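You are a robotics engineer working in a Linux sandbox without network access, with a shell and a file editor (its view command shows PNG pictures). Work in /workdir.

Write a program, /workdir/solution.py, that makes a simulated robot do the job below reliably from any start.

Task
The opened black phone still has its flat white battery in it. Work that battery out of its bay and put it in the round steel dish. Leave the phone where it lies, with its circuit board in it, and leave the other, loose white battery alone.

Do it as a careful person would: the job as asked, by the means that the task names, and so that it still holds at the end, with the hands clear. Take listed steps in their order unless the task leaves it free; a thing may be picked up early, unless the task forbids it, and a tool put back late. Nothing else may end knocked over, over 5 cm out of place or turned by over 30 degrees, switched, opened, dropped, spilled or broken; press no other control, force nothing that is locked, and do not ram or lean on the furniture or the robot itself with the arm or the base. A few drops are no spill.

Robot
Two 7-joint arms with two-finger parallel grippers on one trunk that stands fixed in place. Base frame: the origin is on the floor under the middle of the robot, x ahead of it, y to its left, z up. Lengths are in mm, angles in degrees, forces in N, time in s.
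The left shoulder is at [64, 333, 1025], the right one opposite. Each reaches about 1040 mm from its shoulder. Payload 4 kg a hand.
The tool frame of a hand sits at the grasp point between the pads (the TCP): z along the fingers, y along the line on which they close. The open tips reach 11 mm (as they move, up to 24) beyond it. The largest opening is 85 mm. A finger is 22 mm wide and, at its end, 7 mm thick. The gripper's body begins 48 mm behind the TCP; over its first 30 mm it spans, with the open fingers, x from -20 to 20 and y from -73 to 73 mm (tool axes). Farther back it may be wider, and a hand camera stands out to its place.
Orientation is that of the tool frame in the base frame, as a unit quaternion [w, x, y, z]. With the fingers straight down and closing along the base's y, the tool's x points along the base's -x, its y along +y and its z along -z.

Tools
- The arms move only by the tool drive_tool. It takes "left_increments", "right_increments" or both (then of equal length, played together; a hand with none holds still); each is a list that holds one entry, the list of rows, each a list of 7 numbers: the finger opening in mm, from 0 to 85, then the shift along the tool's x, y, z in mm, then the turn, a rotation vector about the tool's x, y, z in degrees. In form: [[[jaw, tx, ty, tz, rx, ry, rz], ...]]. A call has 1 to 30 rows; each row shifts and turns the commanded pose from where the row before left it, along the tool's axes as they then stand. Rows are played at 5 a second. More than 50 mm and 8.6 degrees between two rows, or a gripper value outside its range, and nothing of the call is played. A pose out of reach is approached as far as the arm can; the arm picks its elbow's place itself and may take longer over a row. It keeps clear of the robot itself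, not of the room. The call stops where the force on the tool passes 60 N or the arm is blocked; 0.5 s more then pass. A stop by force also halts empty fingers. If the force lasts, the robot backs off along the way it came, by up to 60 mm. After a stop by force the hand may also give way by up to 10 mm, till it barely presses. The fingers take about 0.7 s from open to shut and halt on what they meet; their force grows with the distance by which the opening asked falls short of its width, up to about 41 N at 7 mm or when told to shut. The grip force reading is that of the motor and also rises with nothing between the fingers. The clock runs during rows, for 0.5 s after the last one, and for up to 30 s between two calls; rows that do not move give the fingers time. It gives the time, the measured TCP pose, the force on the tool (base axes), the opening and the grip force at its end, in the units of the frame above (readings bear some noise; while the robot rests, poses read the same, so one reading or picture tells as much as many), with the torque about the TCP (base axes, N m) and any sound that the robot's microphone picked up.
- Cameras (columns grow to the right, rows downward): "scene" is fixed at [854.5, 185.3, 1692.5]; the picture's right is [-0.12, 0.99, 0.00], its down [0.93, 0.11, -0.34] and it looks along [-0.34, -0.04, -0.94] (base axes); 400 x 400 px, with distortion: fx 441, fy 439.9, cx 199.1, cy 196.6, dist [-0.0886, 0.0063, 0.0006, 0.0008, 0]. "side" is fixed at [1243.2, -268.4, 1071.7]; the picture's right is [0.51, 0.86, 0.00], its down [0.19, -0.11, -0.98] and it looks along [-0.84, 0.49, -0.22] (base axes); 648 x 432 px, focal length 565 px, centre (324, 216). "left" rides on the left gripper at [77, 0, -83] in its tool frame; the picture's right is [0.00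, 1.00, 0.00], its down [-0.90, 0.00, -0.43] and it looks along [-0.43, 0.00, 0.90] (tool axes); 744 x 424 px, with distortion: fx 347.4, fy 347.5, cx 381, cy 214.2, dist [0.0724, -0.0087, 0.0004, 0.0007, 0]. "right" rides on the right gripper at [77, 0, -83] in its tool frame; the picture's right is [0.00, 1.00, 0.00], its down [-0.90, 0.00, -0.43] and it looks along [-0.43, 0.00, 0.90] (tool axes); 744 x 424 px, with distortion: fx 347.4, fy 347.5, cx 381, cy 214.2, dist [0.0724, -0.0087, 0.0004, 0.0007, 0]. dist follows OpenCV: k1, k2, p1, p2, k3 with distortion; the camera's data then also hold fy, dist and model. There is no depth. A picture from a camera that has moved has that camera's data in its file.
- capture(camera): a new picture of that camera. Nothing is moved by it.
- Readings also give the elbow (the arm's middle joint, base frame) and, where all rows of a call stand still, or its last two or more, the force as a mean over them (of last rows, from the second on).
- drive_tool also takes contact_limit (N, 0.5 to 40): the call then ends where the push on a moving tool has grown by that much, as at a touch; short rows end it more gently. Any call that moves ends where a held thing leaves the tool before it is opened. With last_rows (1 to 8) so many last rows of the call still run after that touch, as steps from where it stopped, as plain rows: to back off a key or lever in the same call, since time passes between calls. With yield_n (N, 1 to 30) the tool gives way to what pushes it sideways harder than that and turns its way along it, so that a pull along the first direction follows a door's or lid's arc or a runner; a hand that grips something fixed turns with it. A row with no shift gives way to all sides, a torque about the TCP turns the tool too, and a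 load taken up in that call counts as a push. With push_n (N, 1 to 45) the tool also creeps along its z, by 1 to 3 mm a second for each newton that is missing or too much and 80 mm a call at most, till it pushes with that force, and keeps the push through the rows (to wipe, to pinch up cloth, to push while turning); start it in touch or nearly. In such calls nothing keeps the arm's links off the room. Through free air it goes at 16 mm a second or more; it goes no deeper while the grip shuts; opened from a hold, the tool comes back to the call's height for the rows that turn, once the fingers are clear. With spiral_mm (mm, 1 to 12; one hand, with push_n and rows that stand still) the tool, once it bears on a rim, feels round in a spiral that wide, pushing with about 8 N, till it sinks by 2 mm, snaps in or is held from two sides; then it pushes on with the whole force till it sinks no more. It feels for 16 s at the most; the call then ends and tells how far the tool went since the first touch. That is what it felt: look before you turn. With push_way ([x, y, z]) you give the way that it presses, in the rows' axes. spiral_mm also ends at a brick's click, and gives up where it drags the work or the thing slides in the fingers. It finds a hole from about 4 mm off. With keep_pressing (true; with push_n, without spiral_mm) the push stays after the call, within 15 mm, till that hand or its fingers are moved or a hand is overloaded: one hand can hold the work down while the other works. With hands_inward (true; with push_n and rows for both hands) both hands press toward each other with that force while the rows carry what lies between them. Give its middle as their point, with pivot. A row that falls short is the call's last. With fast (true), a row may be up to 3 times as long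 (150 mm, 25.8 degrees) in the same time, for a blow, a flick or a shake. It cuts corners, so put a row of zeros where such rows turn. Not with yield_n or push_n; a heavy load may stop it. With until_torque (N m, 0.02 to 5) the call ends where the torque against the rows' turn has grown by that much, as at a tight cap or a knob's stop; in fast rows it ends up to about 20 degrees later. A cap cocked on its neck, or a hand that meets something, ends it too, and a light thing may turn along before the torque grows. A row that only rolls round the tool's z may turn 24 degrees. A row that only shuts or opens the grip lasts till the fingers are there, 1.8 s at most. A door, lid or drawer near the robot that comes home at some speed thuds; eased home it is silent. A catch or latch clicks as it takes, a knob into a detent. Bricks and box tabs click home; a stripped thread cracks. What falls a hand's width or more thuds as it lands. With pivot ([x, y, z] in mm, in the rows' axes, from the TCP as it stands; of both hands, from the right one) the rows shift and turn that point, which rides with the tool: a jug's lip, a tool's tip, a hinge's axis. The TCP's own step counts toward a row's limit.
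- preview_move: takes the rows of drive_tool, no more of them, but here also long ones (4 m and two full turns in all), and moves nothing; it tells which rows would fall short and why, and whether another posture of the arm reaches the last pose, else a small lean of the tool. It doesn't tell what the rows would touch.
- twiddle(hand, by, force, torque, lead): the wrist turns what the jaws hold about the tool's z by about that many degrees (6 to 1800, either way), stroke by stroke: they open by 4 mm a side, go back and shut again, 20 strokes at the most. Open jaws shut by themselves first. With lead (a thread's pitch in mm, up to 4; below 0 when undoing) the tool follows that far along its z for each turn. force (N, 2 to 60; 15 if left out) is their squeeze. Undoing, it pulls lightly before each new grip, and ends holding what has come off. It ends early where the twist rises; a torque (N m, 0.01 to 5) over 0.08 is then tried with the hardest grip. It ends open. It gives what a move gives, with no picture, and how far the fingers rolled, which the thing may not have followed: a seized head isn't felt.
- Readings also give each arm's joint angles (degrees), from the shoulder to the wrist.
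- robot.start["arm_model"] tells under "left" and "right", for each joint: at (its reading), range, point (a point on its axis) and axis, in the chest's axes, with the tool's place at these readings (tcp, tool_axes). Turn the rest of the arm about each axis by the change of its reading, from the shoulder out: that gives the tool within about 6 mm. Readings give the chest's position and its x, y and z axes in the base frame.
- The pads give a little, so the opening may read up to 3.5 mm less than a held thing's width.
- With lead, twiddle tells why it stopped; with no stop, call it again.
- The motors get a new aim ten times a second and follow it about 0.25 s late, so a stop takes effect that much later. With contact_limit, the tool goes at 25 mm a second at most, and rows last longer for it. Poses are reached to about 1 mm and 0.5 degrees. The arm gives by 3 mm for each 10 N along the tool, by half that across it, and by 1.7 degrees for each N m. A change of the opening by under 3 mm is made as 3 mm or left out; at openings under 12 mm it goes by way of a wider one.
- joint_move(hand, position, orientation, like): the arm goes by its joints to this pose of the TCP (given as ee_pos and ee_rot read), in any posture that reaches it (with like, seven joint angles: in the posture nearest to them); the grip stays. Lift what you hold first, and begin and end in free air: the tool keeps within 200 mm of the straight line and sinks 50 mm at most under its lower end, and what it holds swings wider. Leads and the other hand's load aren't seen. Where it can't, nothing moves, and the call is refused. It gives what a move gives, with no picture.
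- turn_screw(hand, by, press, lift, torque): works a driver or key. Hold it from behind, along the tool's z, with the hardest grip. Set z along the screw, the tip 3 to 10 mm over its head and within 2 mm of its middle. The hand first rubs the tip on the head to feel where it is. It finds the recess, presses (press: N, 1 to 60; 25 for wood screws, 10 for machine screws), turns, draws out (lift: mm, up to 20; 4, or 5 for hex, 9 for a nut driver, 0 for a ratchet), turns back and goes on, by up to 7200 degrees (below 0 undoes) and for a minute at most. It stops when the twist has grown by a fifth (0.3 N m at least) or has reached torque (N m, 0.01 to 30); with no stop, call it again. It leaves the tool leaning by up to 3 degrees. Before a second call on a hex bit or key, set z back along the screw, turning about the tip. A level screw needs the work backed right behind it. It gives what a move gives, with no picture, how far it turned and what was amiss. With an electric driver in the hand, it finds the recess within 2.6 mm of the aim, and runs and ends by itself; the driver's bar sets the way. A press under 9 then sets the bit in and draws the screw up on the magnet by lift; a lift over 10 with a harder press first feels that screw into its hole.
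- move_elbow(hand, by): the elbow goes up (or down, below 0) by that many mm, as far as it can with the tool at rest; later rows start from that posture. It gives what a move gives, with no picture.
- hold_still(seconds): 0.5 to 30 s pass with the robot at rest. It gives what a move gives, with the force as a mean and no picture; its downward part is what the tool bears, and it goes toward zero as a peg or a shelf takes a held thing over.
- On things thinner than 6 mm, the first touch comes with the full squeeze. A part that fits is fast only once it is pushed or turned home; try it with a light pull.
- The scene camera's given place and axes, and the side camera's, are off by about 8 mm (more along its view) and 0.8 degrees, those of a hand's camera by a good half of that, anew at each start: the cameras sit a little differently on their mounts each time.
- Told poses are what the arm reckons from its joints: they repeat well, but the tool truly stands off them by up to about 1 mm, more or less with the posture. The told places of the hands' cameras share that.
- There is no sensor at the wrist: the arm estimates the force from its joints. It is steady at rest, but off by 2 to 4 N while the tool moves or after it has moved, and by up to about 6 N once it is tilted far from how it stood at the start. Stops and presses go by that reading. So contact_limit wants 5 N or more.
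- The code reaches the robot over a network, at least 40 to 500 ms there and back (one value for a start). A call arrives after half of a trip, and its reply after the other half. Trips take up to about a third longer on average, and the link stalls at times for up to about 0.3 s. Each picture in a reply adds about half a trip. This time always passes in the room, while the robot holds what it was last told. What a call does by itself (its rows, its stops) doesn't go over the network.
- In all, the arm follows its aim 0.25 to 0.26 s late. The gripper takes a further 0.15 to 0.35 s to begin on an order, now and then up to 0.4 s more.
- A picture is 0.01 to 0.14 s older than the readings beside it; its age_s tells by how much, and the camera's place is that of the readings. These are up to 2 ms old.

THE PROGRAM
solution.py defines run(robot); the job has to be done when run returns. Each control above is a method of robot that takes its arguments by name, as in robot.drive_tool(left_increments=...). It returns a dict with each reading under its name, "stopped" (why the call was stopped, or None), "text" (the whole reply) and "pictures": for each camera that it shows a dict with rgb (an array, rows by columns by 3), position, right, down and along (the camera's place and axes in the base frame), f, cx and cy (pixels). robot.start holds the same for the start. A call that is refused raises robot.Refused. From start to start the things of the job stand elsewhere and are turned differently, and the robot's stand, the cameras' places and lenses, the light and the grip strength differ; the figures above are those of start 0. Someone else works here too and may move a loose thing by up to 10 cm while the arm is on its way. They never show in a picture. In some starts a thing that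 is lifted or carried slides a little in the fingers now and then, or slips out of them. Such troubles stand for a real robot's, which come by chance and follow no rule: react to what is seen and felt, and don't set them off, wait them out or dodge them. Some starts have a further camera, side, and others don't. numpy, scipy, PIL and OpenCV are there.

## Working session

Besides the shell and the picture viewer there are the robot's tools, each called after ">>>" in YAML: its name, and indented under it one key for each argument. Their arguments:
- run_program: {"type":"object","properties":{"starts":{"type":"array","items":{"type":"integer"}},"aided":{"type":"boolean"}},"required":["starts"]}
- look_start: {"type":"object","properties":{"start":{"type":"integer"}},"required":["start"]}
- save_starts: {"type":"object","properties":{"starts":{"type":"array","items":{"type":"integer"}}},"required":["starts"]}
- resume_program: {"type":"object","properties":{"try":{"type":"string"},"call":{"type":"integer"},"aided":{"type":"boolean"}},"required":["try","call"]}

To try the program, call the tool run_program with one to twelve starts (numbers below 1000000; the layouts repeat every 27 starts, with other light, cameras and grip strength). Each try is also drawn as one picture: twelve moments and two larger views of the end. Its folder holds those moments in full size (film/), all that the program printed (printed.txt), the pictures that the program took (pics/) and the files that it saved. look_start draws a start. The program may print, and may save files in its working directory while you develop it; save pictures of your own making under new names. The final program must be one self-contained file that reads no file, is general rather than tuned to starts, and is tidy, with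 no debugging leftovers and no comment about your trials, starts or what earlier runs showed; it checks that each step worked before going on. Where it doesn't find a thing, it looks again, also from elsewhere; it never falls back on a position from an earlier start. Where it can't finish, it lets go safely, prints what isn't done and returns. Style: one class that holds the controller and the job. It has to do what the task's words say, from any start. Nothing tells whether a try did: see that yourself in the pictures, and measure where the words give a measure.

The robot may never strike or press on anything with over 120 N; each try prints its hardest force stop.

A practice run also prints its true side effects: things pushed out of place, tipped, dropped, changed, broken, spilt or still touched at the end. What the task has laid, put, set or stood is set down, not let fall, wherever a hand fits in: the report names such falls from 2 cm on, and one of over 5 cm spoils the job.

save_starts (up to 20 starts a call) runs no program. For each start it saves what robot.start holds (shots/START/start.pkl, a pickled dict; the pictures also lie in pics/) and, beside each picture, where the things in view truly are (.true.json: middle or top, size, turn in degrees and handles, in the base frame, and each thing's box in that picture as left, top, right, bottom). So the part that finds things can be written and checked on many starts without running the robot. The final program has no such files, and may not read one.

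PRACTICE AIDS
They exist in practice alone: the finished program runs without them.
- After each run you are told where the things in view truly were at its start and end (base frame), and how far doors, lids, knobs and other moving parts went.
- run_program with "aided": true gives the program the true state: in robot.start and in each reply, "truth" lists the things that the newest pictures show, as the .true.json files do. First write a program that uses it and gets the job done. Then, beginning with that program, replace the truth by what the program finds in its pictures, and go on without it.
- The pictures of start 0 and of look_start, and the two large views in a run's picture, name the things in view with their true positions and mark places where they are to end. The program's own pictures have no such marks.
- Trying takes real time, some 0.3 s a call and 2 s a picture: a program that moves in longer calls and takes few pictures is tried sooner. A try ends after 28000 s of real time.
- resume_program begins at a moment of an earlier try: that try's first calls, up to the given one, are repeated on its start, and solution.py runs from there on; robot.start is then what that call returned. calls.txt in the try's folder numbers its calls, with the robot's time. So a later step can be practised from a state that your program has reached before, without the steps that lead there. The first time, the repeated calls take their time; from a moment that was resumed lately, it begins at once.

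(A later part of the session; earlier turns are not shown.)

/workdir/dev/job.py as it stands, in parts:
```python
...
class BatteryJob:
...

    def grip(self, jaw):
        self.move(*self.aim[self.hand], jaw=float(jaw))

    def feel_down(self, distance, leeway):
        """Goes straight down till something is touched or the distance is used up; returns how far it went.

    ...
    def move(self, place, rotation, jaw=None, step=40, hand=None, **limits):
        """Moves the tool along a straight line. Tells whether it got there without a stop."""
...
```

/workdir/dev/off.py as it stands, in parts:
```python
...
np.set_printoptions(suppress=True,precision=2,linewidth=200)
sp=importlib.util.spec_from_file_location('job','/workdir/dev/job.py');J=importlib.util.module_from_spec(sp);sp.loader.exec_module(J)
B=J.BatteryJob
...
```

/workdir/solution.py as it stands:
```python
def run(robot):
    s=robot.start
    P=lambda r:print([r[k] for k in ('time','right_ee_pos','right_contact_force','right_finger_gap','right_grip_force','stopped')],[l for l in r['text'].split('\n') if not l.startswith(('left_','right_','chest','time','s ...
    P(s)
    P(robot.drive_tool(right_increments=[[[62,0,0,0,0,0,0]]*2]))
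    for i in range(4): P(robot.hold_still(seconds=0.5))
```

>>> resume_program:
  try: "049_start1018"
  call: 16

```text
start 1018: the program ran to its end; ended at 49 s after 5 calls; force stops 0; side effects: phone is still touched; battery is still touched; picture: runs/053_start1018/film.png
truly, at the start (base frame, mm): phone battery middle [673.0, -110.0, 767.0], turned -92.0 degrees; steel parts dish middle [724.0, 139.0, 781.0], turned -5.0 degrees; sprung arm of the tweezers middle [656.0, -241.0, 767.0], turned to 4.2 degrees (shut 4.0, open 0.0); steel tweezers middle [657.0, -239.0, 763.0], turned 52.0 degrees; opened phone middle [673.0, -97.0, 765.0], turned -92.0 degrees; main board middle [675.0, -42.0, 766.0], turned -92.0 degrees; pry tool middle [726.0, -234.0, 763.0], turned -126.0 degrees; camera gasket middle [682.0, 49.0, 763.0], turned -58.0 degrees; repair mat middle [725.0, -119.0, 762.0], turned -90.0 degrees
truly, at the end (base frame, mm): phone battery middle [673.0, -110.0, 767.0], turned -92.0 degrees; steel parts dish middle [724.0, 139.0, 781.0], turned -5.0 degrees; opened phone middle [674.0, -97.0, 765.0], turned -92.0 degrees; repair mat middle [725.0, -119.0, 762.0], turned -90.0 degrees; main board middle [675.0, -42.0, 766.0], turned -92.0 degrees; board screw middle [672.0, -39.0, 764.0], turned -92.0 degrees; power key middle [787.0, -48.0, 763.0], turned -142.0 degrees; cleaning brush middle [788.0, -177.0, 772.0], turned -118.0 degrees; sprung arm of the tweezers middle [656.0, -241.0, 767.0], turned to 4.2 degrees (shut 4.0, open 0.0); pry tool middle [726.0, -234.0, 763.0], turned -126.0 degrees; steel tweezers middle [658.0, -239.0, 763.0], turned 52.0 degrees; speaker cover middle [753.0, 6.0, 763.0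], turned -104.0 degrees; fingerprint sensor middle [789.0, -25.0, 763.0], turned -94.0 degrees; camera gasket middle [682.0, 49.0, 763.0], turned -58.0 degrees; sim card middle [820.0, -39.0, 762.0], turned -88.0 degrees; sim card middle [820.0, -18.0, 762.0], turned 3.0 degrees
truly, parts that move: sprung arm of the tweezers turns from 4 (shut) to 0 (open) degrees: 4.2 at the start, 4.2 to 4.2 on the way, 4.2 at the end; screwdriver swivel cap turns from 0 (shut) to 360 (open) degrees: -0 at the start, -0 to -0 on the way, -0 at the end
[41.5, [673.0, -110.7, 786.3], [-0.8, -0.4, -1.0], 67.2, 0.0, None] ["right joints allow a turn about the tool's z of: [280.0, -130.0]"]
[43.8, [673.5, -110.7, 786.8], [-1.7, -0.6, 1.5], 62.7, 3.6, 'stopped in row 2 (right hand): the held thing left the tool; the commanded pose is now the measured one'] ["right joints allow a turn about the tool's z of: [280.0, -130.0]"]
[45.0, [673.4, -110.7, 786.9], [-1.9, -0.1, 0.3], 62.7, 4.2, None] []
[46.3, [673.5, -110.7, 786.9], [-2.0, -0.1, 0.2], 62.7, 4.2, None] []
[47.6, [673.5, -110.7, 786.9], [-1.9, -0.1, 0.2], 62.7, 4.2, None] []
[48.8, [673.5, -110.7, 786.9], [-1.9, -0.2, 0.2], 62.7, 4.1, None] []
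```

```bash
cd /workdir; grep "turn_in_place>take>grip" runs/0[345]*/log.txt | sed -e 's/ q \[[^]]*\]//' | awk '{for(i=1;i<=NF;i++) if($i=="gap"){g=$(i+1);f=$(i+2)}; if(g>63.6||g<62||f<0.9) print}' | cut -c1-170; echo; grep "turn_in_place>take>grip" runs/0[345]*/log.txt | wc -l;  grep -h "PRINT" runs/0[345]*/log.txt | sort | uniq -c | sort -rn
```

```text
runs/030_start13/log.txt:32 turn_in_place>take>grip r t 73.1 [773.0, -166.8, 787.8] F [0.2, 0.6, -0.1] gap 71.8 1.2 stopped in row 2 (right hand): the held thing left the
runs/030_start15/log.txt:18 turn_in_place>take>grip r t 44.5 [723.6, -140.2, 782.9] F [2.5, -0.8, 2.7] gap 73.7 10.1  
runs/030_start15/log.txt:19 turn_in_place>take>grip r t 45.5 [723.2, -140.3, 783.3] F [1.5, -1.3, 3.2] gap 73.1 34.0  
runs/035_start10/log.txt:15 turn_in_place>take>grip l t 31.9 [673.5, 96.9, 789.1] F [1.2, 1.2, 1.7] gap 62.9 0.6  
runs/043_start47/log.txt:15 turn_in_place>take>grip l t 37.5 [673.7, 44.5, 787.4] F [0.8, -0.3, -1.7] gap 62.8 0.7  

128
    263 PRINT Trying again: the battery slipped out.
    111 PRINT The battery lies in the dish.
     22 PRINT Trying again: the battery is out of reach.
     15 PRINT Trying again: there is more than the battery between the fingers.
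     13 PRINT Trying again: the fingers did not get hold of the battery.
      3 PRINT Trying again: the fingers did not get down beside the battery.
      2 PRINT Trying again: the fingers did not get down behind the battery.
      2 PRINT Trying again: the battery slipped out over the dish.
      2 PRINT Trying again: the battery is no longer where it was.
      1 PRINT Not done: the hand could not be drawn clear (the arm was stopped: stopped in row 9 (left hand): the arm was blocked (upper arm on something outside); the commanded pose is now the measured one).
      1 PRINT Not done: the battery is not known to be in the dish (too many tries).
      1 PRINT Not done: the battery is not known to be in the dish (the battery was not found again).
      1 PRINT 8 (-20, 0) [-0.3 -0.7  0.2] -0.14004576216107173
      1 PRINT 5 (0, 20) [-0.   0.3 -0.1] -0.1161589160486699
      1 PRINT 12 (0, -10) [0.2 0.1 0.1] -0.14264034208367593
```

```bash
cd /workdir; python - <<'E'
s=open('dev/job.py').read()
a="""    def grip(self, jaw):
        self.move(*self.aim[self.hand], jaw=float(jaw))
"""
b='''    def grip(self, jaw):
        """Sets the opening. A call that is cut short leaves the fingers on their way, so they are given time."""
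        if not self.move(*self.aim[self.hand], jaw=float(jaw)):
            self.reading = self.robot.hold_still(seconds=1.5)
'''
assert s.count(a)==1
open('dev/job.py','w').write(s.replace(a,b))
E
cp dev/job.py solution.py; awk 'length>120' solution.py | wc -l; grep -n "#" solution.py | cut -c1-140 | grep -v -- "-----"; grep -nE "open\(|truth|import " solution.py
```

```text
0
18:BENCH = np.array([750.0, 0.0, 760.0])  # middle of the working area, on the table top
21:LABEL_HALF_LENGTH, LABEL_HALF_WIDTH = 39.25, 30.9  # the white part between the two yellow stripes
22:DARKEST_LABEL = 70  # pixel value
23:LABEL_HEIGHT = 9.0  # over the table, while the battery is in the phone
27:WRIST_LENGTH, ARM_SPAN = 309.5, 728.0  # TCP to wrist; shoulder to wrist with the elbow still bent
32:# A finger's visible edges: from, to and number of points, as (tool x, out from the pad, back from the tip).
36:FINGER_PROFILE = ([20, 35, 45, 51], [7, 14, 28, 31])  # back from the tip, and the finger's thickness there
38:JAW_IN_BAY, JAW_CLEAR = 67.0, 71.0  # openings to go down with: on the phone's rims, and anywhere else
40:RIM_CLEARANCE = 12.0  # under the carried battery
41:TOUCH = 6.0  # force that ends a feeling move
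42:ROUNDS = 20  # grips allowed for the whole job
54:        self.hand = None  # the hand that is over the table
55:        self.taken_from = None  # where the hand took the battery, as long as it may hold it
56:        self.width = BATTERY_WIDTH  # of the battery between the pads, at most; it is wider in a skewed grip
57:        self.carried = False  # whether the battery has been lifted clear of the phone
58:        self.missed_at = None  # where the fingers last went down without getting hold of it
59:        self.bay = None  # where the battery lay in the phone
60:        self.dish = None  # middle of the dish's rim
61:        self.trail = []  # where the battery is to be looked for, likeliest first
129:        self.bear(place + 12 * UP, rotation, step=4)  # its lower end has to clear the edge of the mat
221:                break  # the rim hides one of its ends from here
224:            seen.housed = battery.housed  # the boards are out of view from this close
236:        # The tips travel forward as they close; if they scraped on the rims they would ride up the battery.
242:            # Closing further also pushes a battery that lies askew off the thing under it.
627:            swing *= 1 - 360 / np.linalg.norm(swing)  # the short way round would wind the wrist to its stop
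7:from types import SimpleNamespace
9:import cv2
10:import numpy as np
11:from scipy.optimize import least_squares
12:from scipy.spatial.transform import Rotation
```

>>> run_program:
  starts: [1024,1025,1026,1027,1028,1029,1030,1031,1032,1033,1034,1035]
  aided: false

```text
start 1024: the program ran to its end; ended at 99 s after 47 calls; force stops 0; side effects: none; picture: runs/054_start1024/film.png
truly, at the start (base frame, mm): phone battery middle [673.0, -183.0, 767.0], turned -92.0 degrees; steel parts dish middle [941.0, 60.0, 781.0], turned 92.0 degrees; sprung arm of the tweezers middle [656.0, -314.0, 767.0], turned to 4.2 degrees (shut 4.0, open 0.0); camera gasket middle [682.0, -24.0, 763.0], turned -58.0 degrees; steel tweezers middle [657.0, -312.0, 763.0], turned 52.0 degrees; opened phone middle [673.0, -170.0, 765.0], turned -92.0 degrees; pry tool middle [726.0, -307.0, 763.0], turned -126.0 degrees; main board middle [675.0, -115.0, 766.0], turned -92.0 degrees; speaker cover middle [753.0, -67.0, 763.0], turned -104.0 degrees; repair mat middle [725.0, -192.0, 762.0], turned -90.0 degrees; screwdriver swivel cap middle [784.0, -342.0, 770.0], turned to -0.0 degrees (shut 0.0, open 360.0); back cover middle [761.0, -412.0, 761.0], turned -180.0 degrees; inner frame middle [765.0, -409.0, 766.0], turned 179.0 degrees; sim tray middle [813.0, -68.0, 765.0], turned -85.0 degrees; fingerprint sensor middle [789.0, -98.0, 763.0], turned -94.0 degrees; cleaning brush middle [788.0, -250.0, 772.0], turned -118.0 degrees
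truly, at the end (base frame, mm): phone battery middle [944.0, 59.0, 776.0], turned 179.0 degrees; steel parts dish middle [941.0, 60.0, 781.0], turned 92.0 degrees; sprung arm of the tweezers middle [656.0, -314.0, 767.0], turned to 4.2 degrees (shut 4.0, open 0.0); steel tweezers middle [657.0, -312.0, 763.0], turned 52.0 degrees; pry tool middle [726.0, -307.0, 763.0], turned -126.0 degrees; opened phone middle [674.0, -170.0, 765.0], turned -92.0 degrees; back cover middle [761.0, -412.0, 761.0], turned -180.0 degrees; inner frame middle [765.0, -409.0, 766.0], turned 179.0 degrees; swollen battery middle [625.0, -649.0, 764.0], turned -82.0 degrees; screwdriver swivel cap middle [784.0, -342.0, 770.0], turned to -0.0 degrees (shut 0.0, open 360.0)
truly, parts that move: sprung arm of the tweezers turns from 4 (shut) to 0 (open) degrees: 4.2 at the start, 4.2 to 4.2 on the way, 4.2 at the end; screwdriver swivel cap turns from 0 (shut) to 360 (open) degrees: -0 at the start, -0 to -0 on the way, -0 at the end
The battery lies in the dish.

start 1025: the program ran to its end; ended at 79 s after 43 calls; force stops 0; side effects: none; picture: runs/054_start1025/film.png
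truly, at the start (base frame, mm): phone battery middle [723.0, 71.0, 767.0], turned -92.0 degrees; steel parts dish middle [748.0, 427.0, 781.0], turned -83.0 degrees; swollen battery middle [675.0, -649.0, 764.0], turned -82.0 degrees; glued back cover middle [675.0, -800.0, 768.0], turned -86.0 degrees; customer phone middle [675.0, -800.0, 764.0], turned -86.0 degrees
truly, at the end (base frame, mm): phone battery middle [748.0, 424.0, 776.0], turned 86.0 degrees; steel parts dish middle [748.0, 427.0, 781.0], turned -83.0 degrees; camera gasket middle [732.0, 230.0, 763.0], turned -58.0 degrees; main board middle [725.0, 140.0, 766.0], turned -92.0 degrees; opened phone middle [723.0, 84.0, 765.0], turned -92.0 degrees
truly, parts that move: sprung arm of the tweezers turns from 4 (shut) to 0 (open) degrees: 4.2 at the start, 4.2 to 4.2 on the way, 4.2 at the end; screwdriver swivel cap turns from 0 (shut) to 360 (open) degrees: -0 at the start, -0 to -0 on the way, -0 at the end
The battery lies in the dish.

start 1026: the program ran to its end; ended at 79 s after 43 calls; force stops 0; side effects: none; picture: runs/054_start1026/film.png
truly, at the start (base frame, mm): phone battery middle [755.0, 34.0, 767.0], turned -92.0 degrees; steel parts dish middle [697.0, 360.0, 781.0], turned -168.0 degrees
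truly, at the end (base frame, mm): phone battery middle [697.0, 358.0, 776.0], turned 100.0 degrees; steel parts dish middle [697.0, 360.0, 781.0], turned -168.0 degrees; swollen battery middle [675.0, -599.0, 764.0], turned -82.0 degrees; camera gasket middle [764.0, 193.0, 763.0], turned -58.0 degrees
truly, parts that move: sprung arm of the tweezers turns from 4 (shut) to 0 (open) degrees: 4.2 at the start, 4.2 to 4.2 on the way, 4.2 at the end
The battery lies in the dish.

start 1027: the program ran to its end; ended at 106 s after 56 calls; force stops 0; side effects: none; picture: runs/054_start1027/film.png
truly, at the start (base frame, mm): phone battery middle [723.0, 59.0, 767.0], turned -92.0 degrees; steel parts dish middle [710.0, 423.0, 781.0], turned 104.0 degrees; sprung arm of the tweezers middle [706.0, -72.0, 767.0], turned to 4.2 degrees (shut 4.0, open 0.0); steel tweezers middle [708.0, -70.0, 763.0], turned 52.0 degrees; opened phone middle [723.0, 72.0, 765.0], turned -92.0 degrees
truly, at the end (base frame, mm): phone battery middle [712.0, 420.0, 776.0], turned 92.0 degrees; steel parts dish middle [710.0, 423.0, 781.0], turned 104.0 degrees; camera gasket middle [732.0, 218.0, 763.0], turned -58.0 degrees; main board middle [725.0, 127.0, 766.0], turned -92.0 degrees
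truly, parts that move: sprung arm of the tweezers turns from 4 (shut) to 0 (open) degrees: 4.2 at the start, 4.2 to 4.2 on the way, 4.2 at the end
Trying again: the battery slipped out.
The battery lies in the dish.

start 1028: the program ran to its end; ended at 92 s after 55 calls; force stops 0; side effects: none; picture: runs/054_start1028/film.png
truly, at the start (base frame, mm): phone battery middle [673.0, 146.0, 767.0], turned -92.0 degrees; steel parts dish middle [749.0, 417.0, 781.0], turned 2.0 degrees; swollen battery middle [625.0, -599.0, 764.0], turned -82.0 degrees; glued back cover middle [625.0, -750.0, 768.0], turned -86.0 degrees; customer phone middle [625.0, -750.0, 764.0], turned -86.0 degrees
truly, at the end (base frame, mm): phone battery middle [749.0, 415.0, 776.0], turned 75.0 degrees; steel parts dish middle [749.0, 417.0, 781.0], turned 2.0 degrees; board screw middle [672.0, 217.0, 764.0], turned -92.0 degrees; main board middle [675.0, 214.0, 766.0], turned -92.0 degrees; opened phone middle [673.0, 159.0, 765.0], turned -92.0 degrees; swollen battery middle [625.0, -599.0, 764.0], turned -82.0 degrees; speaker cover middle [753.0, 262.0, 763.0], turned -104.0 degrees; repair mat middle [725.0, 137.0, 762.0], turned -90.0 degrees; sprung arm of the tweezers middle [656.0, 15.0, 767.0], turned to 4.2 degrees (shut 4.0, open 0.0); steel tweezers middle [658.0, 17.0, 763.0], turned 52.0 degrees
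truly, parts that move: sprung arm of the tweezers turns from 4 (shut) to 0 (open) degrees: 4.2 at the start, 4.2 to 4.2 on the way, 4.2 at the end; screwdriver swivel cap turns from 0 (shut) to 360 (open) degrees: -0 at the start, -0 to -0 on the way, -0 at the end
Trying again: the battery slipped out.
The battery lies in the dish.

start 1029: the program ran to its end; ended at 92 s after 44 calls; force stops 0; side effects: none; picture: runs/054_start1029/film.png
truly, at the start (base frame, mm): phone battery middle [673.0, -47.0, 767.0], turned -92.0 degrees; steel parts dish middle [777.0, 224.0, 781.0], turned -104.0 degrees; camera gasket middle [682.0, 112.0, 763.0], turned -58.0 degrees; main board middle [675.0, 21.0, 766.0], turned -92.0 degrees; sprung arm of the tweezers middle [656.0, -178.0, 767.0], turned to 4.2 degrees (shut 4.0, open 0.0); steel tweezers middle [658.0, -176.0, 763.0], turned 52.0 degrees; speaker cover middle [753.0, 69.0, 763.0], turned -104.0 degrees
truly, at the end (base frame, mm): phone battery middle [776.0, 222.0, 776.0], turned 69.0 degrees; steel parts dish middle [777.0, 224.0, 781.0], turned -104.0 degrees; camera gasket middle [682.0, 112.0, 763.0], turned -58.0 degrees; steel tweezers middle [658.0, -176.0, 763.0], turned 52.0 degrees; sprung arm of the tweezers middle [656.0, -179.0, 767.0], turned to 4.2 degrees (shut 4.0, open 0.0); swollen battery middle [625.0, -649.0, 764.0], turned -82.0 degrees; back cover middle [761.0, -277.0, 761.0], turned -180.0 degrees; main board middle [675.0, 21.0, 766.0], turned -92.0 degrees; inner frame middle [765.0, -274.0, 766.0], turned 179.0 degrees
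truly, parts that move: sprung arm of the tweezers turns from 4 (shut) to 0 (open) degrees: 4.2 at the start, 4.2 to 4.2 on the way, 4.2 at the end
The battery lies in the dish.

start 1030: the program ran to its end; ended at 146 s after 72 calls; force stops 0; side effects: none; picture: runs/054_start1030/film.png
truly, at the start (base frame, mm): phone battery middle [723.0, -154.0, 767.0], turned -92.0 degrees; steel parts dish middle [776.0, 115.0, 781.0], turned 118.0 degrees; sprung arm of the tweezers middle [706.0, -285.0, 767.0], turned to 4.2 degrees (shut 4.0, open 0.0); steel tweezers middle [708.0, -283.0, 763.0], turned 52.0 degrees; opened phone middle [723.0, -141.0, 765.0], turned -92.0 degrees; main board middle [725.0, -85.0, 766.0], turned -92.0 degrees; pry tool middle [776.0, -278.0, 763.0], turned -126.0 degrees; repair mat middle [775.0, -163.0, 762.0], turned -90.0 degrees; camera gasket middle [732.0, 5.0, 763.0], turned -58.0 degrees; screwdriver swivel cap middle [834.0, -313.0, 770.0], turned to -0.0 degrees (shut 0.0, open 360.0); cleaning brush middle [838.0, -221.0, 772.0], turned -118.0 degrees; back cover middle [811.0, -384.0, 761.0], turned -180.0 degrees; inner frame middle [815.0, -381.0, 766.0], turned 179.0 degrees; precision screwdriver middle [864.0, -260.0, 770.0], turned -120.0 degrees; speaker cover middle [803.0, -38.0, 763.0], turned -104.0 degrees
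truly, at the end (base frame, mm): phone battery middle [775.0, 120.0, 776.0], turned -126.0 degrees; steel parts dish middle [776.0, 115.0, 781.0], turned 118.0 degrees; steel tweezers middle [708.0, -283.0, 763.0], turned 52.0 degrees; sprung arm of the tweezers middle [706.0, -285.0, 767.0], turned to 4.2 degrees (shut 4.0, open 0.0); pry tool middle [776.0, -278.0, 763.0], turned -126.0 degrees
truly, parts that move: sprung arm of the tweezers turns from 4 (shut) to 0 (open) degrees: 4.2 at the start, 4.2 to 4.2 on the way, 4.2 at the end; screwdriver swivel cap turns from 0 (shut) to 360 (open) degrees: -0 at the start, -0 to -0 on the way, -0 at the end
Trying again: the battery slipped out.
Trying again: the battery slipped out.
Trying again: the battery slipped out over the dish.
The battery lies in the dish.

start 1031: the program ran to its end; ended at 102 s after 47 calls; force stops 0; side effects: none; picture: runs/054_start1031/film.png
truly, at the start (base frame, mm): phone battery middle [673.0, -110.0, 767.0], turned -92.0 degrees; steel parts dish middle [642.0, 233.0, 781.0], turned 36.0 degrees; opened phone middle [673.0, -97.0, 765.0], turned -92.0 degrees; sprung arm of the tweezers middle [656.0, -241.0, 767.0], turned to 4.2 degrees (shut 4.0, open 0.0); steel tweezers middle [657.0, -239.0, 763.0], turned 52.0 degrees; main board middle [675.0, -42.0, 766.0], turned -92.0 degrees; repair mat middle [725.0, -119.0, 762.0], turned -90.0 degrees; camera gasket middle [682.0, 49.0, 763.0], turned -58.0 degrees; pry tool middle [726.0, -234.0, 763.0], turned -126.0 degrees
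truly, at the end (base frame, mm): phone battery middle [641.0, 236.0, 776.0], turned -85.0 degrees; steel parts dish middle [642.0, 233.0, 781.0], turned 36.0 degrees; steel tweezers middle [657.0, -239.0, 763.0], turned 52.0 degrees; sprung arm of the tweezers middle [656.0, -241.0, 767.0], turned to 4.2 degrees (shut 4.0, open 0.0); pry tool middle [726.0, -234.0, 763.0], turned -126.0 degrees; back cover middle [761.0, -340.0, 761.0], turned -180.0 degrees; inner frame middle [765.0, -337.0, 766.0], turned 179.0 degrees; camera gasket middle [682.0, 49.0, 763.0], turned -58.0 degrees; swollen battery middle [625.0, -649.0, 764.0], turned -82.0 degrees
truly, parts that move: sprung arm of the tweezers turns from 4 (shut) to 0 (open) degrees: 4.2 at the start, 4.2 to 4.2 on the way, 4.2 at the end; screwdriver swivel cap turns from 0 (shut) to 360 (open) degrees: -0 at the start, -0 to -0 on the way, -0 at the end
The battery lies in the dish.

start 1032: the program ran to its end; ended at 79 s after 43 calls; force stops 0; side effects: none; picture: runs/054_start1032/film.png
truly, at the start (base frame, mm): phone battery middle [654.0, -16.0, 767.0], turned -92.0 degrees; steel parts dish middle [827.0, 264.0, 781.0], turned 45.0 degrees; sprung arm of the tweezers middle [637.0, -147.0, 767.0], turned to 4.2 degrees (shut 4.0, open 0.0); steel tweezers middle [639.0, -145.0, 763.0], turned 52.0 degrees; opened phone middle [654.0, -3.0, 765.0], turned -92.0 degrees; main board middle [656.0, 52.0, 766.0], turned -92.0 degrees; pry tool middle [707.0, -140.0, 763.0], turned -126.0 degrees; repair mat middle [706.0, -25.0, 762.0], turned -90.0 degrees; screwdriver swivel cap middle [765.0, -175.0, 770.0], turned to -0.0 degrees (shut 0.0, open 360.0); camera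 gasket middle [663.0, 143.0, 763.0], turned -58.0 degrees; cleaning brush middle [769.0, -83.0, 772.0], turned -118.0 degrees; back cover middle [742.0, -245.0, 761.0], turned -180.0 degrees; inner frame middle [746.0, -242.0, 766.0], turned 179.0 degrees; precision screwdriver middle [795.0, -123.0, 770.0], turned -120.0 degrees; speaker cover middle [734.0, 100.0, 763.0], turned -104.0 degrees
truly, at the end (base frame, mm): phone battery middle [826.0, 262.0, 776.0], turned 53.0 degrees; steel parts dish middle [827.0, 264.0, 781.0], turned 45.0 degrees; steel tweezers middle [639.0, -145.0, 763.0], turned 52.0 degrees; sprung arm of the tweezers middle [637.0, -147.0, 767.0], turned to 4.2 degrees (shut 4.0, open 0.0); main board middle [656.0, 52.0, 766.0], turned -92.0 degrees; back cover middle [742.0, -245.0, 761.0], turned -180.0 degrees; inner frame middle [746.0, -242.0, 766.0], turned 179.0 degrees; speaker cover middle [734.0, 100.0, 763.0], turned -104.0 degrees
truly, parts that move: sprung arm of the tweezers turns from 4 (shut) to 0 (open) degrees: 4.2 at the start, 4.2 to 4.2 on the way, 4.2 at the end; screwdriver swivel cap turns from 0 (shut) to 360 (open) degrees: -0 at the start, -0 to -0 on the way, -0 at the end
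The battery lies in the dish.

start 1033: the program ran to its end; ended at 88 s after 43 calls; force stops 0; side effects: none; picture: runs/054_start1033/film.png
truly, at the start (base frame, mm): phone battery middle [723.0, 19.0, 767.0], turned -92.0 degrees; steel parts dish middle [766.0, 362.0, 781.0], turned 88.0 degrees; sprung arm of the tweezers middle [706.0, -112.0, 767.0], turned to 4.2 degrees (shut 4.0, open 0.0); steel tweezers middle [708.0, -110.0, 763.0], turned 52.0 degrees; opened phone middle [723.0, 32.0, 765.0], turned -92.0 degrees; pry tool middle [776.0, -105.0, 763.0], turned -126.0 degrees; main board middle [725.0, 87.0, 766.0], turned -92.0 degrees; repair mat middle [775.0, 10.0, 762.0], turned -90.0 degrees; screwdriver swivel cap middle [834.0, -140.0, 770.0], turned to -0.0 degrees (shut 0.0, open 360.0); back cover middle [811.0, -210.0, 761.0], turned -180.0 degrees; inner frame middle [815.0, -207.0, 766.0], turned 179.0 degrees; cleaning brush middle [838.0, -48.0, 772.0], turned -118.0 degrees; precision screwdriver middle [864.0, -88.0, 770.0], turned -120.0 degrees; camera gasket middle [732.0, 178.0, 763.0], turned -58.0 degrees; speaker cover middle [803.0, 135.0, 763.0], turned -104.0 degrees; fingerprint sensor middle [839.0, 104.0, 763.0], turned -94.0 degrees
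truly, at the end (base frame, mm): phone battery middle [766.0, 360.0, 776.0], turned 83.0 degrees; steel parts dish middle [766.0, 362.0, 781.0], turned 88.0 degrees; camera gasket middle [732.0, 178.0, 763.0], turned -58.0 degrees; main board middle [725.0, 87.0, 766.0], turned -92.0 degrees
truly, parts that move: sprung arm of the tweezers turns from 4 (shut) to 0 (open) degrees: 4.2 at the start, 4.2 to 4.2 on the way, 4.2 at the end; screwdriver swivel cap turns from 0 (shut) to 360 (open) degrees: -0 at the start, -0 to -0 on the way, -0 at the end
The battery lies in the dish.

start 1034: the program ran to its end; ended at 108 s after 47 calls; force stops 0; side effects: none; picture: runs/054_start1034/film.png
truly, at the start (base frame, mm): phone battery middle [723.0, -167.0, 767.0], turned -92.0 degrees; steel parts dish middle [737.0, 144.0, 781.0], turned 168.0 degrees; opened phone middle [723.0, -154.0, 765.0], turned -92.0 degrees; sprung arm of the tweezers middle [706.0, -298.0, 767.0], turned to 4.2 degrees (shut 4.0, open 0.0); main board middle [725.0, -99.0, 766.0], turned -92.0 degrees; steel tweezers middle [707.0, -296.0, 763.0], turned 52.0 degrees; repair mat middle [775.0, -176.0, 762.0], turned -90.0 degrees; camera gasket middle [732.0, -8.0, 763.0], turned -58.0 degrees; pry tool middle [776.0, -291.0, 763.0], turned -126.0 degrees; speaker cover middle [803.0, -51.0, 763.0], turned -104.0 degrees; cleaning brush middle [838.0, -234.0, 772.0], turned -118.0 degrees; fingerprint sensor middle [839.0, -82.0, 763.0], turned -94.0 degrees; screwdriver swivel cap middle [834.0, -326.0, 770.0], turned to -0.0 degrees (shut 0.0, open 360.0); precision screwdriver middle [864.0, -274.0, 770.0], turned -120.0 degrees; sim card middle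 [870.0, -96.0, 762.0], turned -88.0 degrees; sim tray middle [863.0, -52.0, 765.0], turned -85.0 degrees
truly, at the end (base frame, mm): phone battery middle [738.0, 145.0, 776.0], turned -121.0 degrees; steel parts dish middle [737.0, 144.0, 781.0], turned 168.0 degrees; steel tweezers middle [707.0, -296.0, 763.0], turned 52.0 degrees; sprung arm of the tweezers middle [706.0, -298.0, 767.0], turned to 4.2 degrees (shut 4.0, open 0.0); pry tool middle [776.0, -291.0, 763.0], turned -126.0 degrees
truly, parts that move: sprung arm of the tweezers turns from 4 (shut) to 0 (open) degrees: 4.2 at the start, 4.2 to 4.2 on the way, 4.2 at the end; screwdriver swivel cap turns from 0 (shut) to 360 (open) degrees: -0 at the start, -0 to -0 on the way, -0 at the end
The battery lies in the dish.

start 1035: the program ran to its end; ended at 97 s after 50 calls; force stops 0; side effects: none; picture: runs/054_start1035/film.png
truly, at the start (base frame, mm): phone battery middle [723.0, -132.0, 767.0], turned -92.0 degrees; steel parts dish middle [646.0, 257.0, 781.0], turned 91.0 degrees; swollen battery middle [675.0, -599.0, 764.0], turned -82.0 degrees
truly, at the end (base frame, mm): phone battery middle [646.0, 259.0, 776.0], turned -79.0 degrees; steel parts dish middle [646.0, 257.0, 781.0], turned 91.0 degrees; steel tweezers middle [708.0, -261.0, 763.0], turned 52.0 degrees; sprung arm of the tweezers middle [706.0, -263.0, 767.0], turned to 4.2 degrees (shut 4.0, open 0.0); swollen battery middle [675.0, -599.0, 764.0], turned -82.0 degrees
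truly, parts that move: sprung arm of the tweezers turns from 4 (shut) to 0 (open) degrees: 4.2 at the start, 4.2 to 4.2 on the way, 4.2 at the end; screwdriver swivel cap turns from 0 (shut) to 360 (open) degrees: -0 at the start, -0 to -0 on the way, -0 at the end
The battery lies in the dish.
```

>>> run_program:
  starts: [1036,1037,1038,1039,1040,1041,1042,1043]
  aided: false

```text
start 1036: the program ran to its end; ended at 101 s after 56 calls; force stops 0; side effects: none; picture: runs/055_start1036/film.png
truly, at the start (base frame, mm): phone battery middle [673.0, 102.0, 767.0], turned -92.0 degrees; steel parts dish middle [687.0, 401.0, 781.0], turned -130.0 degrees; camera gasket middle [682.0, 261.0, 763.0], turned -58.0 degrees; sprung arm of the tweezers middle [656.0, -29.0, 767.0], turned to 4.2 degrees (shut 4.0, open 0.0); steel tweezers middle [658.0, -27.0, 763.0], turned 52.0 degrees; main board middle [675.0, 170.0, 766.0], turned -92.0 degrees
truly, at the end (base frame, mm): phone battery middle [686.0, 398.0, 776.0], turned 88.0 degrees; steel parts dish middle [687.0, 401.0, 781.0], turned -130.0 degrees; camera gasket middle [682.0, 261.0, 763.0], turned -58.0 degrees; board screw middle [672.0, 173.0, 764.0], turned -92.0 degrees; main board middle [675.0, 170.0, 766.0], turned -92.0 degrees; opened phone middle [674.0, 115.0, 765.0], turned -92.0 degrees; speaker cover middle [753.0, 218.0, 763.0], turned -104.0 degrees; swollen battery middle [625.0, -649.0, 764.0], turned -82.0 degrees; repair mat middle [725.0, 93.0, 762.0], turned -90.0 degrees
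truly, parts that move: sprung arm of the tweezers turns from 4 (shut) to 0 (open) degrees: 4.2 at the start, 4.2 to 4.2 on the way, 4.2 at the end
Trying again: the battery slipped out.
The battery lies in the dish.

start 1037: the program ran to its end; ended at 97 s after 47 calls; force stops 0; side effects: none; picture: runs/055_start1037/film.png
truly, at the start (base frame, mm): phone battery middle [773.0, -123.0, 767.0], turned -92.0 degrees; steel parts dish middle [801.0, 221.0, 781.0], turned -57.0 degrees; sprung arm of the tweezers middle [756.0, -254.0, 767.0], turned to 4.2 degrees (shut 4.0, open 0.0); steel tweezers middle [757.0, -252.0, 763.0], turned 52.0 degrees; opened phone middle [773.0, -110.0, 765.0], turned -92.0 degrees; main board middle [775.0, -55.0, 766.0], turned -92.0 degrees; repair mat middle [825.0, -132.0, 762.0], turned -90.0 degrees; pry tool middle [826.0, -247.0, 763.0], turned -126.0 degrees; camera gasket middle [782.0, 36.0, 763.0], turned -58.0 degrees; speaker cover middle [853.0, -7.0, 763.0], turned -104.0 degrees
truly, at the end (base frame, mm): phone battery middle [802.0, 223.0, 776.0], turned -121.0 degrees; steel parts dish middle [801.0, 221.0, 781.0], turned -57.0 degrees; steel tweezers middle [757.0, -252.0, 763.0], turned 52.0 degrees; sprung arm of the tweezers middle [756.0, -254.0, 767.0], turned to 4.2 degrees (shut 4.0, open 0.0)
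truly, parts that move: sprung arm of the tweezers turns from 4 (shut) to 0 (open) degrees: 4.2 at the start, 4.2 to 4.2 on the way, 4.2 at the end; screwdriver swivel cap turns from 0 (shut) to 360 (open) degrees: -0 at the start, -0 to -0 on the way, -0 at the end
The battery lies in the dish.

start 1038: the program ran to its end; ended at 82 s after 43 calls; force stops 0; side effects: none; picture: runs/055_start1038/film.png
truly, at the start (base frame, mm): phone battery middle [688.0, -16.0, 767.0], turned -92.0 degrees; steel parts dish middle [706.0, 305.0, 781.0], turned -79.0 degrees; sprung arm of the tweezers middle [671.0, -147.0, 767.0], turned to 4.2 degrees (shut 4.0, open 0.0); steel tweezers middle [673.0, -145.0, 763.0], turned 52.0 degrees; camera gasket middle [697.0, 143.0, 763.0], turned -58.0 degrees; opened phone middle [688.0, -3.0, 765.0], turned -92.0 degrees
truly, at the end (base frame, mm): phone battery middle [706.0, 303.0, 776.0], turned 87.0 degrees; steel parts dish middle [706.0, 305.0, 781.0], turned -79.0 degrees; camera gasket middle [697.0, 143.0, 763.0], turned -58.0 degrees; steel tweezers middle [673.0, -145.0, 763.0], turned 52.0 degrees; sprung arm of the tweezers middle [671.0, -147.0, 767.0], turned to 4.2 degrees (shut 4.0, open 0.0); main board middle [690.0, 52.0, 766.0], turned -92.0 degrees
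truly, parts that move: sprung arm of the tweezers turns from 4 (shut) to 0 (open) degrees: 4.2 at the start, 4.2 to 4.2 on the way, 4.2 at the end; screwdriver swivel cap turns from 0 (shut) to 360 (open) degrees: -0 at the start, -0 to -0 on the way, -0 at the end
The battery lies in the dish.

start 1039: the program ran to its end; ended at 108 s after 47 calls; force stops 0; side effects: none; picture: runs/055_start1039/film.png
truly, at the start (base frame, mm): phone battery middle [773.0, -166.0, 767.0], turned -92.0 degrees; steel parts dish middle [890.0, 294.0, 781.0], turned 143.0 degrees
truly, at the end (base frame, mm): phone battery middle [892.0, 296.0, 776.0], turned -147.0 degrees; steel parts dish middle [890.0, 294.0, 781.0], turned 144.0 degrees; steel tweezers middle [758.0, -295.0, 763.0], turned 52.0 degrees; sprung arm of the tweezers middle [756.0, -297.0, 767.0], turned to 4.2 degrees (shut 4.0, open 0.0)
truly, parts that move: sprung arm of the tweezers turns from 4 (shut) to 0 (open) degrees: 4.2 at the start, 4.2 to 4.2 on the way, 4.2 at the end; picture frame strut turns from -88 (shut) to 0 (open) degrees: 0 at the start, 0 to 0 on the way, 0 at the end; screwdriver swivel cap turns from 0 (shut) to 360 (open) degrees: -0 at the start, -0 to -0 on the way, -0 at the end
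The battery lies in the dish.

start 1040: the program ran to its end; ended at 275 s after 118 calls; force stops 0; side effects: none; picture: runs/055_start1040/film.png
truly, at the start (base frame, mm): phone battery middle [773.0, -183.0, 767.0], turned -92.0 degrees; steel parts dish middle [748.0, 130.0, 781.0], turned -11.0 degrees; sprung arm of the tweezers middle [756.0, -314.0, 767.0], turned to 4.2 degrees (shut 4.0, open 0.0); steel tweezers middle [757.0, -312.0, 763.0], turned 52.0 degrees; opened phone middle [773.0, -170.0, 765.0], turned -92.0 degrees
truly, at the end (base frame, mm): phone battery middle [752.0, 138.0, 776.0], turned -114.0 degrees; steel parts dish middle [748.0, 130.0, 781.0], turned -11.0 degrees; steel tweezers middle [758.0, -312.0, 763.0], turned 52.0 degrees; sprung arm of the tweezers middle [756.0, -314.0, 767.0], turned to 4.2 degrees (shut 4.0, open 0.0)
truly, parts that move: sprung arm of the tweezers turns from 4 (shut) to 0 (open) degrees: 4.2 at the start, 4.2 to 4.2 on the way, 4.2 at the end; screwdriver swivel cap turns from 0 (shut) to 360 (open) degrees: -0 at the start, -0 to -0 on the way, -0 at the end
Trying again: the battery slipped out.
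Trying again: the battery slipped out.
Trying again: the battery slipped out.
Trying again: the battery slipped out.
The battery lies in the dish.

start 1041: the program ran to its end; ended at 106 s after 47 calls; force stops 0; side effects: none; picture: runs/055_start1041/film.png
truly, at the start (base frame, mm): phone battery middle [723.0, -141.0, 767.0], turned -92.0 degrees; steel parts dish middle [761.0, 204.0, 781.0], turned -92.0 degrees
truly, at the end (base frame, mm): phone battery middle [762.0, 206.0, 776.0], turned -113.0 degrees; steel parts dish middle [761.0, 204.0, 781.0], turned -92.0 degrees; steel tweezers middle [707.0, -270.0, 763.0], turned 52.0 degrees; sprung arm of the tweezers middle [706.0, -272.0, 767.0], turned to 4.2 degrees (shut 4.0, open 0.0)
truly, parts that move: sprung arm of the tweezers turns from 4 (shut) to 0 (open) degrees: 4.2 at the start, 4.2 to 4.2 on the way, 4.2 at the end; screwdriver swivel cap turns from 0 (shut) to 360 (open) degrees: -0 at the start, -0 to -0 on the way, -0 at the end
The battery lies in the dish.

start 1042: the program ran to its end; ended at 98 s after 47 calls; force stops 0; side effects: none; picture: runs/055_start1042/film.png
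truly, at the start (base frame, mm): phone battery middle [723.0, -184.0, 767.0], turned -92.0 degrees; steel parts dish middle [742.0, 242.0, 781.0], turned -85.0 degrees; camera gasket middle [732.0, -25.0, 763.0], turned -58.0 degrees
truly, at the end (base frame, mm): phone battery middle [742.0, 245.0, 776.0], turned -101.0 degrees; steel parts dish middle [742.0, 242.0, 781.0], turned -85.0 degrees; steel tweezers middle [707.0, -313.0, 763.0], turned 52.0 degrees; sprung arm of the tweezers middle [706.0, -315.0, 767.0], turned to 4.2 degrees (shut 4.0, open 0.0); pry tool middle [776.0, -308.0, 763.0], turned -126.0 degrees
truly, parts that move: sprung arm of the tweezers turns from 4 (shut) to 0 (open) degrees: 4.2 at the start, 4.2 to 4.2 on the way, 4.2 at the end; screwdriver swivel cap turns from 0 (shut) to 360 (open) degrees: -0 at the start, -0 to -0 on the way, -0 at the end
The battery lies in the dish.

start 1043: the program ran to its end; ended at 116 s after 59 calls; force stops 0; side effects: none; picture: runs/055_start1043/film.png
truly, at the start (base frame, mm): phone battery middle [723.0, -198.0, 767.0], turned -92.0 degrees; steel parts dish middle [757.0, 141.0, 781.0], turned -15.0 degrees
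truly, at the end (base frame, mm): phone battery middle [758.0, 143.0, 776.0], turned -123.0 degrees; steel parts dish middle [757.0, 141.0, 781.0], turned -15.0 degrees; steel tweezers middle [707.0, -327.0, 763.0], turned 52.0 degrees; sprung arm of the tweezers middle [706.0, -329.0, 767.0], turned to 4.2 degrees (shut 4.0, open 0.0); pry tool middle [776.0, -322.0, 763.0], turned -126.0 degrees; opened phone middle [724.0, -185.0, 765.0], turned -92.0 degrees
truly, parts that move: sprung arm of the tweezers turns from 4 (shut) to 0 (open) degrees: 4.2 at the start, 4.2 to 4.2 on the way, 4.2 at the end; screwdriver swivel cap turns from 0 (shut) to 360 (open) degrees: -0 at the start, -0 to -0 on the way, -0 at the end
Trying again: the battery slipped out.
The battery lies in the dish.
```

>>> run_program:
  starts: [1044,1045,1046,1047,1048,1049,1050]
  aided: false

```text
start 1044: the program ran to its end; ended at 98 s after 48 calls; force stops 0; side effects: none; picture: runs/056_start1044/film.png
truly, at the start (base frame, mm): phone battery middle [673.0, -139.0, 767.0], turned -92.0 degrees; steel parts dish middle [704.0, 350.0, 781.0], turned 81.0 degrees; opened phone middle [673.0, -126.0, 765.0], turned -92.0 degrees; sprung arm of the tweezers middle [656.0, -270.0, 767.0], turned to 4.2 degrees (shut 4.0, open 0.0); main board middle [675.0, -70.0, 766.0], turned -92.0 degrees; steel tweezers middle [658.0, -268.0, 763.0], turned 52.0 degrees; camera gasket middle [682.0, 20.0, 763.0], turned -58.0 degrees; repair mat middle [725.0, -148.0, 762.0], turned -90.0 degrees; pry tool middle [726.0, -263.0, 763.0], turned -126.0 degrees; speaker cover middle [753.0, -23.0, 763.0], turned -104.0 degrees
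truly, at the end (base frame, mm): phone battery middle [704.0, 353.0, 776.0], turned -94.0 degrees; steel parts dish middle [704.0, 350.0, 781.0], turned 81.0 degrees; steel tweezers middle [658.0, -268.0, 763.0], turned 52.0 degrees; sprung arm of the tweezers middle [656.0, -270.0, 767.0], turned to 4.2 degrees (shut 4.0, open 0.0); pry tool middle [726.0, -263.0, 763.0], turned -126.0 degrees; back cover middle [761.0, -368.0, 761.0], turned -179.0 degrees; inner frame middle [765.0, -365.0, 766.0], turned 179.0 degrees; swollen battery middle [625.0, -649.0, 764.0], turned -82.0 degrees; opened phone middle [673.0, -126.0, 765.0], turned -92.0 degrees; screwdriver swivel cap middle [784.0, -298.0, 770.0], turned to -0.0 degrees (shut 0.0, open 360.0)
truly, parts that move: sprung arm of the tweezers turns from 4 (shut) to 0 (open) degrees: 4.2 at the start, 4.2 to 4.2 on the way, 4.2 at the end; screwdriver swivel cap turns from 0 (shut) to 360 (open) degrees: -0 at the start, -0 to -0 on the way, -0 at the end
The battery lies in the dish.

start 1045: the program ran to its end; ended at 107 s after 47 calls; force stops 0; side effects: none; picture: runs/056_start1045/film.png
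truly, at the start (base frame, mm): phone battery middle [673.0, -110.0, 767.0], turned -92.0 degrees; steel parts dish middle [724.0, 139.0, 781.0], turned -5.0 degrees; sprung arm of the tweezers middle [656.0, -241.0, 767.0], turned to 4.2 degrees (shut 4.0, open 0.0); steel tweezers middle [657.0, -239.0, 763.0], turned 52.0 degrees; opened phone middle [673.0, -97.0, 765.0], turned -92.0 degrees; main board middle [675.0, -42.0, 766.0], turned -92.0 degrees; pry tool middle [726.0, -234.0, 763.0], turned -126.0 degrees; repair mat middle [725.0, -119.0, 762.0], turned -90.0 degrees; camera gasket middle [682.0, 49.0, 763.0], turned -58.0 degrees; cleaning brush middle [788.0, -177.0, 772.0], turned -118.0 degrees; screwdriver swivel cap middle [784.0, -269.0, 770.0], turned to -0.0 degrees (shut 0.0, open 360.0); precision screwdriver middle [814.0, -217.0, 770.0], turned -120.0 degrees; speaker cover middle [753.0, 6.0, 763.0], turned -104.0 degrees; back cover middle [761.0, -339.0, 761.0], turned -180.0 degrees; inner frame middle [765.0, -336.0, 766.0], turned 179.0 degrees; fingerprint sensor middle [789.0, -25.0, 763.0], turned -94.0 degrees
truly, at the end (base frame, mm): phone battery middle [725.0, 140.0, 776.0], turned -110.0 degrees; steel parts dish middle [724.0, 139.0, 781.0], turned -5.0 degrees; steel tweezers middle [657.0, -239.0, 763.0], turned 52.0 degrees; sprung arm of the tweezers middle [656.0, -241.0, 767.0], turned to 4.2 degrees (shut 4.0, open 0.0); swollen battery middle [625.0, -599.0, 764.0], turned -82.0 degrees; pry tool middle [726.0, -234.0, 763.0], turned -126.0 degrees; back cover middle [761.0, -339.0, 761.0], turned -180.0 degrees; inner frame middle [765.0, -336.0, 766.0], turned 179.0 degrees; camera gasket middle [682.0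, 49.0, 763.0], turned -58.0 degrees
truly, parts that move: sprung arm of the tweezers turns from 4 (shut) to 0 (open) degrees: 4.2 at the start, 4.2 to 4.2 on the way, 4.2 at the end; screwdriver swivel cap turns from 0 (shut) to 360 (open) degrees: -0 at the start, -0 to -0 on the way, -0 at the end
The battery lies in the dish.

start 1046: the program ran to its end; ended at 77 s after 43 calls; force stops 0; side effects: none; picture: runs/056_start1046/film.png
truly, at the start (base frame, mm): phone battery middle [673.0, 48.0, 767.0], turned -92.0 degrees; steel parts dish middle [721.0, 367.0, 781.0], turned -53.0 degrees; swollen battery middle [625.0, -649.0, 764.0], turned -82.0 degrees; glued back cover middle [625.0, -800.0, 768.0], turned -86.0 degrees; customer phone middle [625.0, -800.0, 764.0], turned -86.0 degrees; camera gasket middle [682.0, 207.0, 763.0], turned -58.0 degrees; main board middle [675.0, 117.0, 766.0], turned -92.0 degrees
truly, at the end (base frame, mm): phone battery middle [720.0, 364.0, 776.0], turned 82.0 degrees; steel parts dish middle [721.0, 367.0, 781.0], turned -53.0 degrees; camera gasket middle [682.0, 207.0, 763.0], turned -58.0 degrees; board screw middle [672.0, 119.0, 764.0], turned -92.0 degrees; main board middle [675.0, 117.0, 766.0], turned -92.0 degrees; opened phone middle [673.0, 61.0, 765.0], turned -92.0 degrees; swollen battery middle [625.0, -649.0, 764.0], turned -82.0 degrees; speaker cover middle [753.0, 164.0, 763.0], turned -104.0 degrees
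truly, parts that move: sprung arm of the tweezers turns from 4 (shut) to 0 (open) degrees: 4.2 at the start, 4.2 to 4.2 on the way, 4.2 at the end; screwdriver swivel cap turns from 0 (shut) to 360 (open) degrees: -0 at the start, -0 to -0 on the way, -0 at the end
The battery lies in the dish.

start 1047: the program ran to its end; ended at 194 s after 92 calls; force stops 0; side effects: none; picture: runs/056_start1047/film.png
truly, at the start (base frame, mm): phone battery middle [723.0, -86.0, 767.0], turned -92.0 degrees; steel parts dish middle [872.0, 205.0, 781.0], turned -85.0 degrees; sprung arm of the tweezers middle [706.0, -217.0, 767.0], turned to 4.2 degrees (shut 4.0, open 0.0); steel tweezers middle [707.0, -215.0, 763.0], turned 52.0 degrees; opened phone middle [723.0, -73.0, 765.0], turned -92.0 degrees; main board middle [725.0, -18.0, 766.0], turned -92.0 degrees
truly, at the end (base frame, mm): phone battery middle [877.0, 207.0, 776.0], turned -162.0 degrees; steel parts dish middle [872.0, 205.0, 781.0], turned -85.0 degrees; steel tweezers middle [708.0, -215.0, 763.0], turned 52.0 degrees; sprung arm of the tweezers middle [706.0, -217.0, 767.0], turned to 4.2 degrees (shut 4.0, open 0.0); swollen battery middle [675.0, -599.0, 764.0], turned -82.0 degrees
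truly, parts that move: sprung arm of the tweezers turns from 4 (shut) to 0 (open) degrees: 4.2 at the start, 4.2 to 4.2 on the way, 4.2 at the end; screwdriver swivel cap turns from 0 (shut) to 360 (open) degrees: -0 at the start, -0 to -0 on the way, -0 at the end
Trying again: the battery slipped out.
Trying again: the fingers did not get hold of the battery.
Trying again: the battery slipped out.
The battery lies in the dish.

start 1048: the program ran to its end; ended at 83 s after 43 calls; force stops 0; side effects: none; picture: runs/056_start1048/film.png
truly, at the start (base frame, mm): phone battery middle [652.0, -16.0, 767.0], turned -92.0 degrees; steel parts dish middle [667.0, 258.0, 781.0], turned 54.0 degrees; sprung arm of the tweezers middle [635.0, -147.0, 767.0], turned to 4.2 degrees (shut 4.0, open 0.0); steel tweezers middle [637.0, -145.0, 763.0], turned 52.0 degrees; opened phone middle [652.0, -3.0, 765.0], turned -92.0 degrees; pry tool middle [705.0, -140.0, 763.0], turned -126.0 degrees; main board middle [654.0, 52.0, 766.0], turned -92.0 degrees; repair mat middle [704.0, -25.0, 762.0], turned -90.0 degrees
truly, at the end (base frame, mm): phone battery middle [666.0, 257.0, 776.0], turned 87.0 degrees; steel parts dish middle [667.0, 258.0, 781.0], turned 54.0 degrees; camera gasket middle [661.0, 143.0, 763.0], turned -58.0 degrees; steel tweezers middle [637.0, -145.0, 763.0], turned 52.0 degrees; board screw middle [651.0, 55.0, 764.0], turned -92.0 degrees; sprung arm of the tweezers middle [635.0, -147.0, 767.0], turned to 4.2 degrees (shut 4.0, open 0.0); main board middle [654.0, 52.0, 766.0], turned -92.0 degrees; back cover middle [740.0, -245.0, 761.0], turned -180.0 degrees; inner frame middle [744.0, -242.0, 766.0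], turned 179.0 degrees; speaker cover middle [732.0, 100.0, 763.0], turned -104.0 degrees
truly, parts that move: sprung arm of the tweezers turns from 4 (shut) to 0 (open) degrees: 4.2 at the start, 4.2 to 4.2 on the way, 4.2 at the end; screwdriver swivel cap turns from 0 (shut) to 360 (open) degrees: -0 at the start, -0 to -0 on the way, -0 at the end
The battery lies in the dish.

start 1049: the program ran to its end; ended at 83 s after 43 calls; force stops 0; side effects: none; picture: runs/056_start1049/film.png
truly, at the start (base frame, mm): phone battery middle [638.0, -16.0, 767.0], turned -92.0 degrees; steel parts dish middle [749.0, 381.0, 781.0], turned 97.0 degrees; camera gasket middle [647.0, 143.0, 763.0], turned -58.0 degrees; swollen battery middle [675.0, -649.0, 764.0], turned -82.0 degrees; main board middle [640.0, 52.0, 766.0], turned -92.0 degrees; speaker cover middle [718.0, 100.0, 763.0], turned -104.0 degrees; glued back cover middle [675.0, -800.0, 768.0], turned -86.0 degrees; customer phone middle [675.0, -800.0, 764.0], turned -86.0 degrees; sim tray middle [778.0, 99.0, 765.0], turned -85.0 degrees
truly, at the end (base frame, mm): phone battery middle [748.0, 379.0, 776.0], turned 75.0 degrees; steel parts dish middle [749.0, 381.0, 781.0], turned 97.0 degrees; camera gasket middle [647.0, 143.0, 763.0], turned -58.0 degrees; steel tweezers middle [623.0, -145.0, 763.0], turned 52.0 degrees; sprung arm of the tweezers middle [621.0, -147.0, 767.0], turned to 4.2 degrees (shut 4.0, open 0.0); main board middle [640.0, 52.0, 766.0], turned -92.0 degrees; back cover middle [726.0, -245.0, 761.0], turned -180.0 degrees; inner frame middle [730.0, -242.0, 766.0], turned 179.0 degrees; speaker cover middle [718.0, 100.0, 763.0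], turned -104.0 degrees; opened phone middle [638.0, -3.0, 765.0], turned -92.0 degrees; pry tool middle [691.0, -140.0, 763.0], turned -126.0 degrees
truly, parts that move: sprung arm of the tweezers turns from 4 (shut) to 0 (open) degrees: 4.2 at the start, 4.2 to 4.2 on the way, 4.2 at the end; screwdriver swivel cap turns from 0 (shut) to 360 (open) degrees: -0 at the start, -0 to -0 on the way, -0 at the end
The battery lies in the dish.

start 1050: the program ran to its end; ended at 110 s after 55 calls; force stops 0; side effects: none; picture: runs/056_start1050/film.png
truly, at the start (base frame, mm): phone battery middle [723.0, 32.0, 767.0], turned -92.0 degrees; steel parts dish middle [755.0, 391.0, 781.0], turned -157.0 degrees; sprung arm of the tweezers middle [706.0, -99.0, 767.0], turned to 4.2 degrees (shut 4.0, open 0.0); steel tweezers middle [708.0, -97.0, 763.0], turned 52.0 degrees; opened phone middle [723.0, 45.0, 765.0], turned -92.0 degrees; pry tool middle [776.0, -92.0, 763.0], turned -126.0 degrees
truly, at the end (base frame, mm): phone battery middle [754.0, 389.0, 776.0], turned 84.0 degrees; steel parts dish middle [755.0, 391.0, 781.0], turned -157.0 degrees; camera gasket middle [732.0, 191.0, 763.0], turned -58.0 degrees; main board middle [725.0, 101.0, 766.0], turned -92.0 degrees
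truly, parts that move: sprung arm of the tweezers turns from 4 (shut) to 0 (open) degrees: 4.2 at the start, 4.2 to 4.2 on the way, 4.2 at the end
Trying again: the battery slipped out.
The battery lies in the dish.
```

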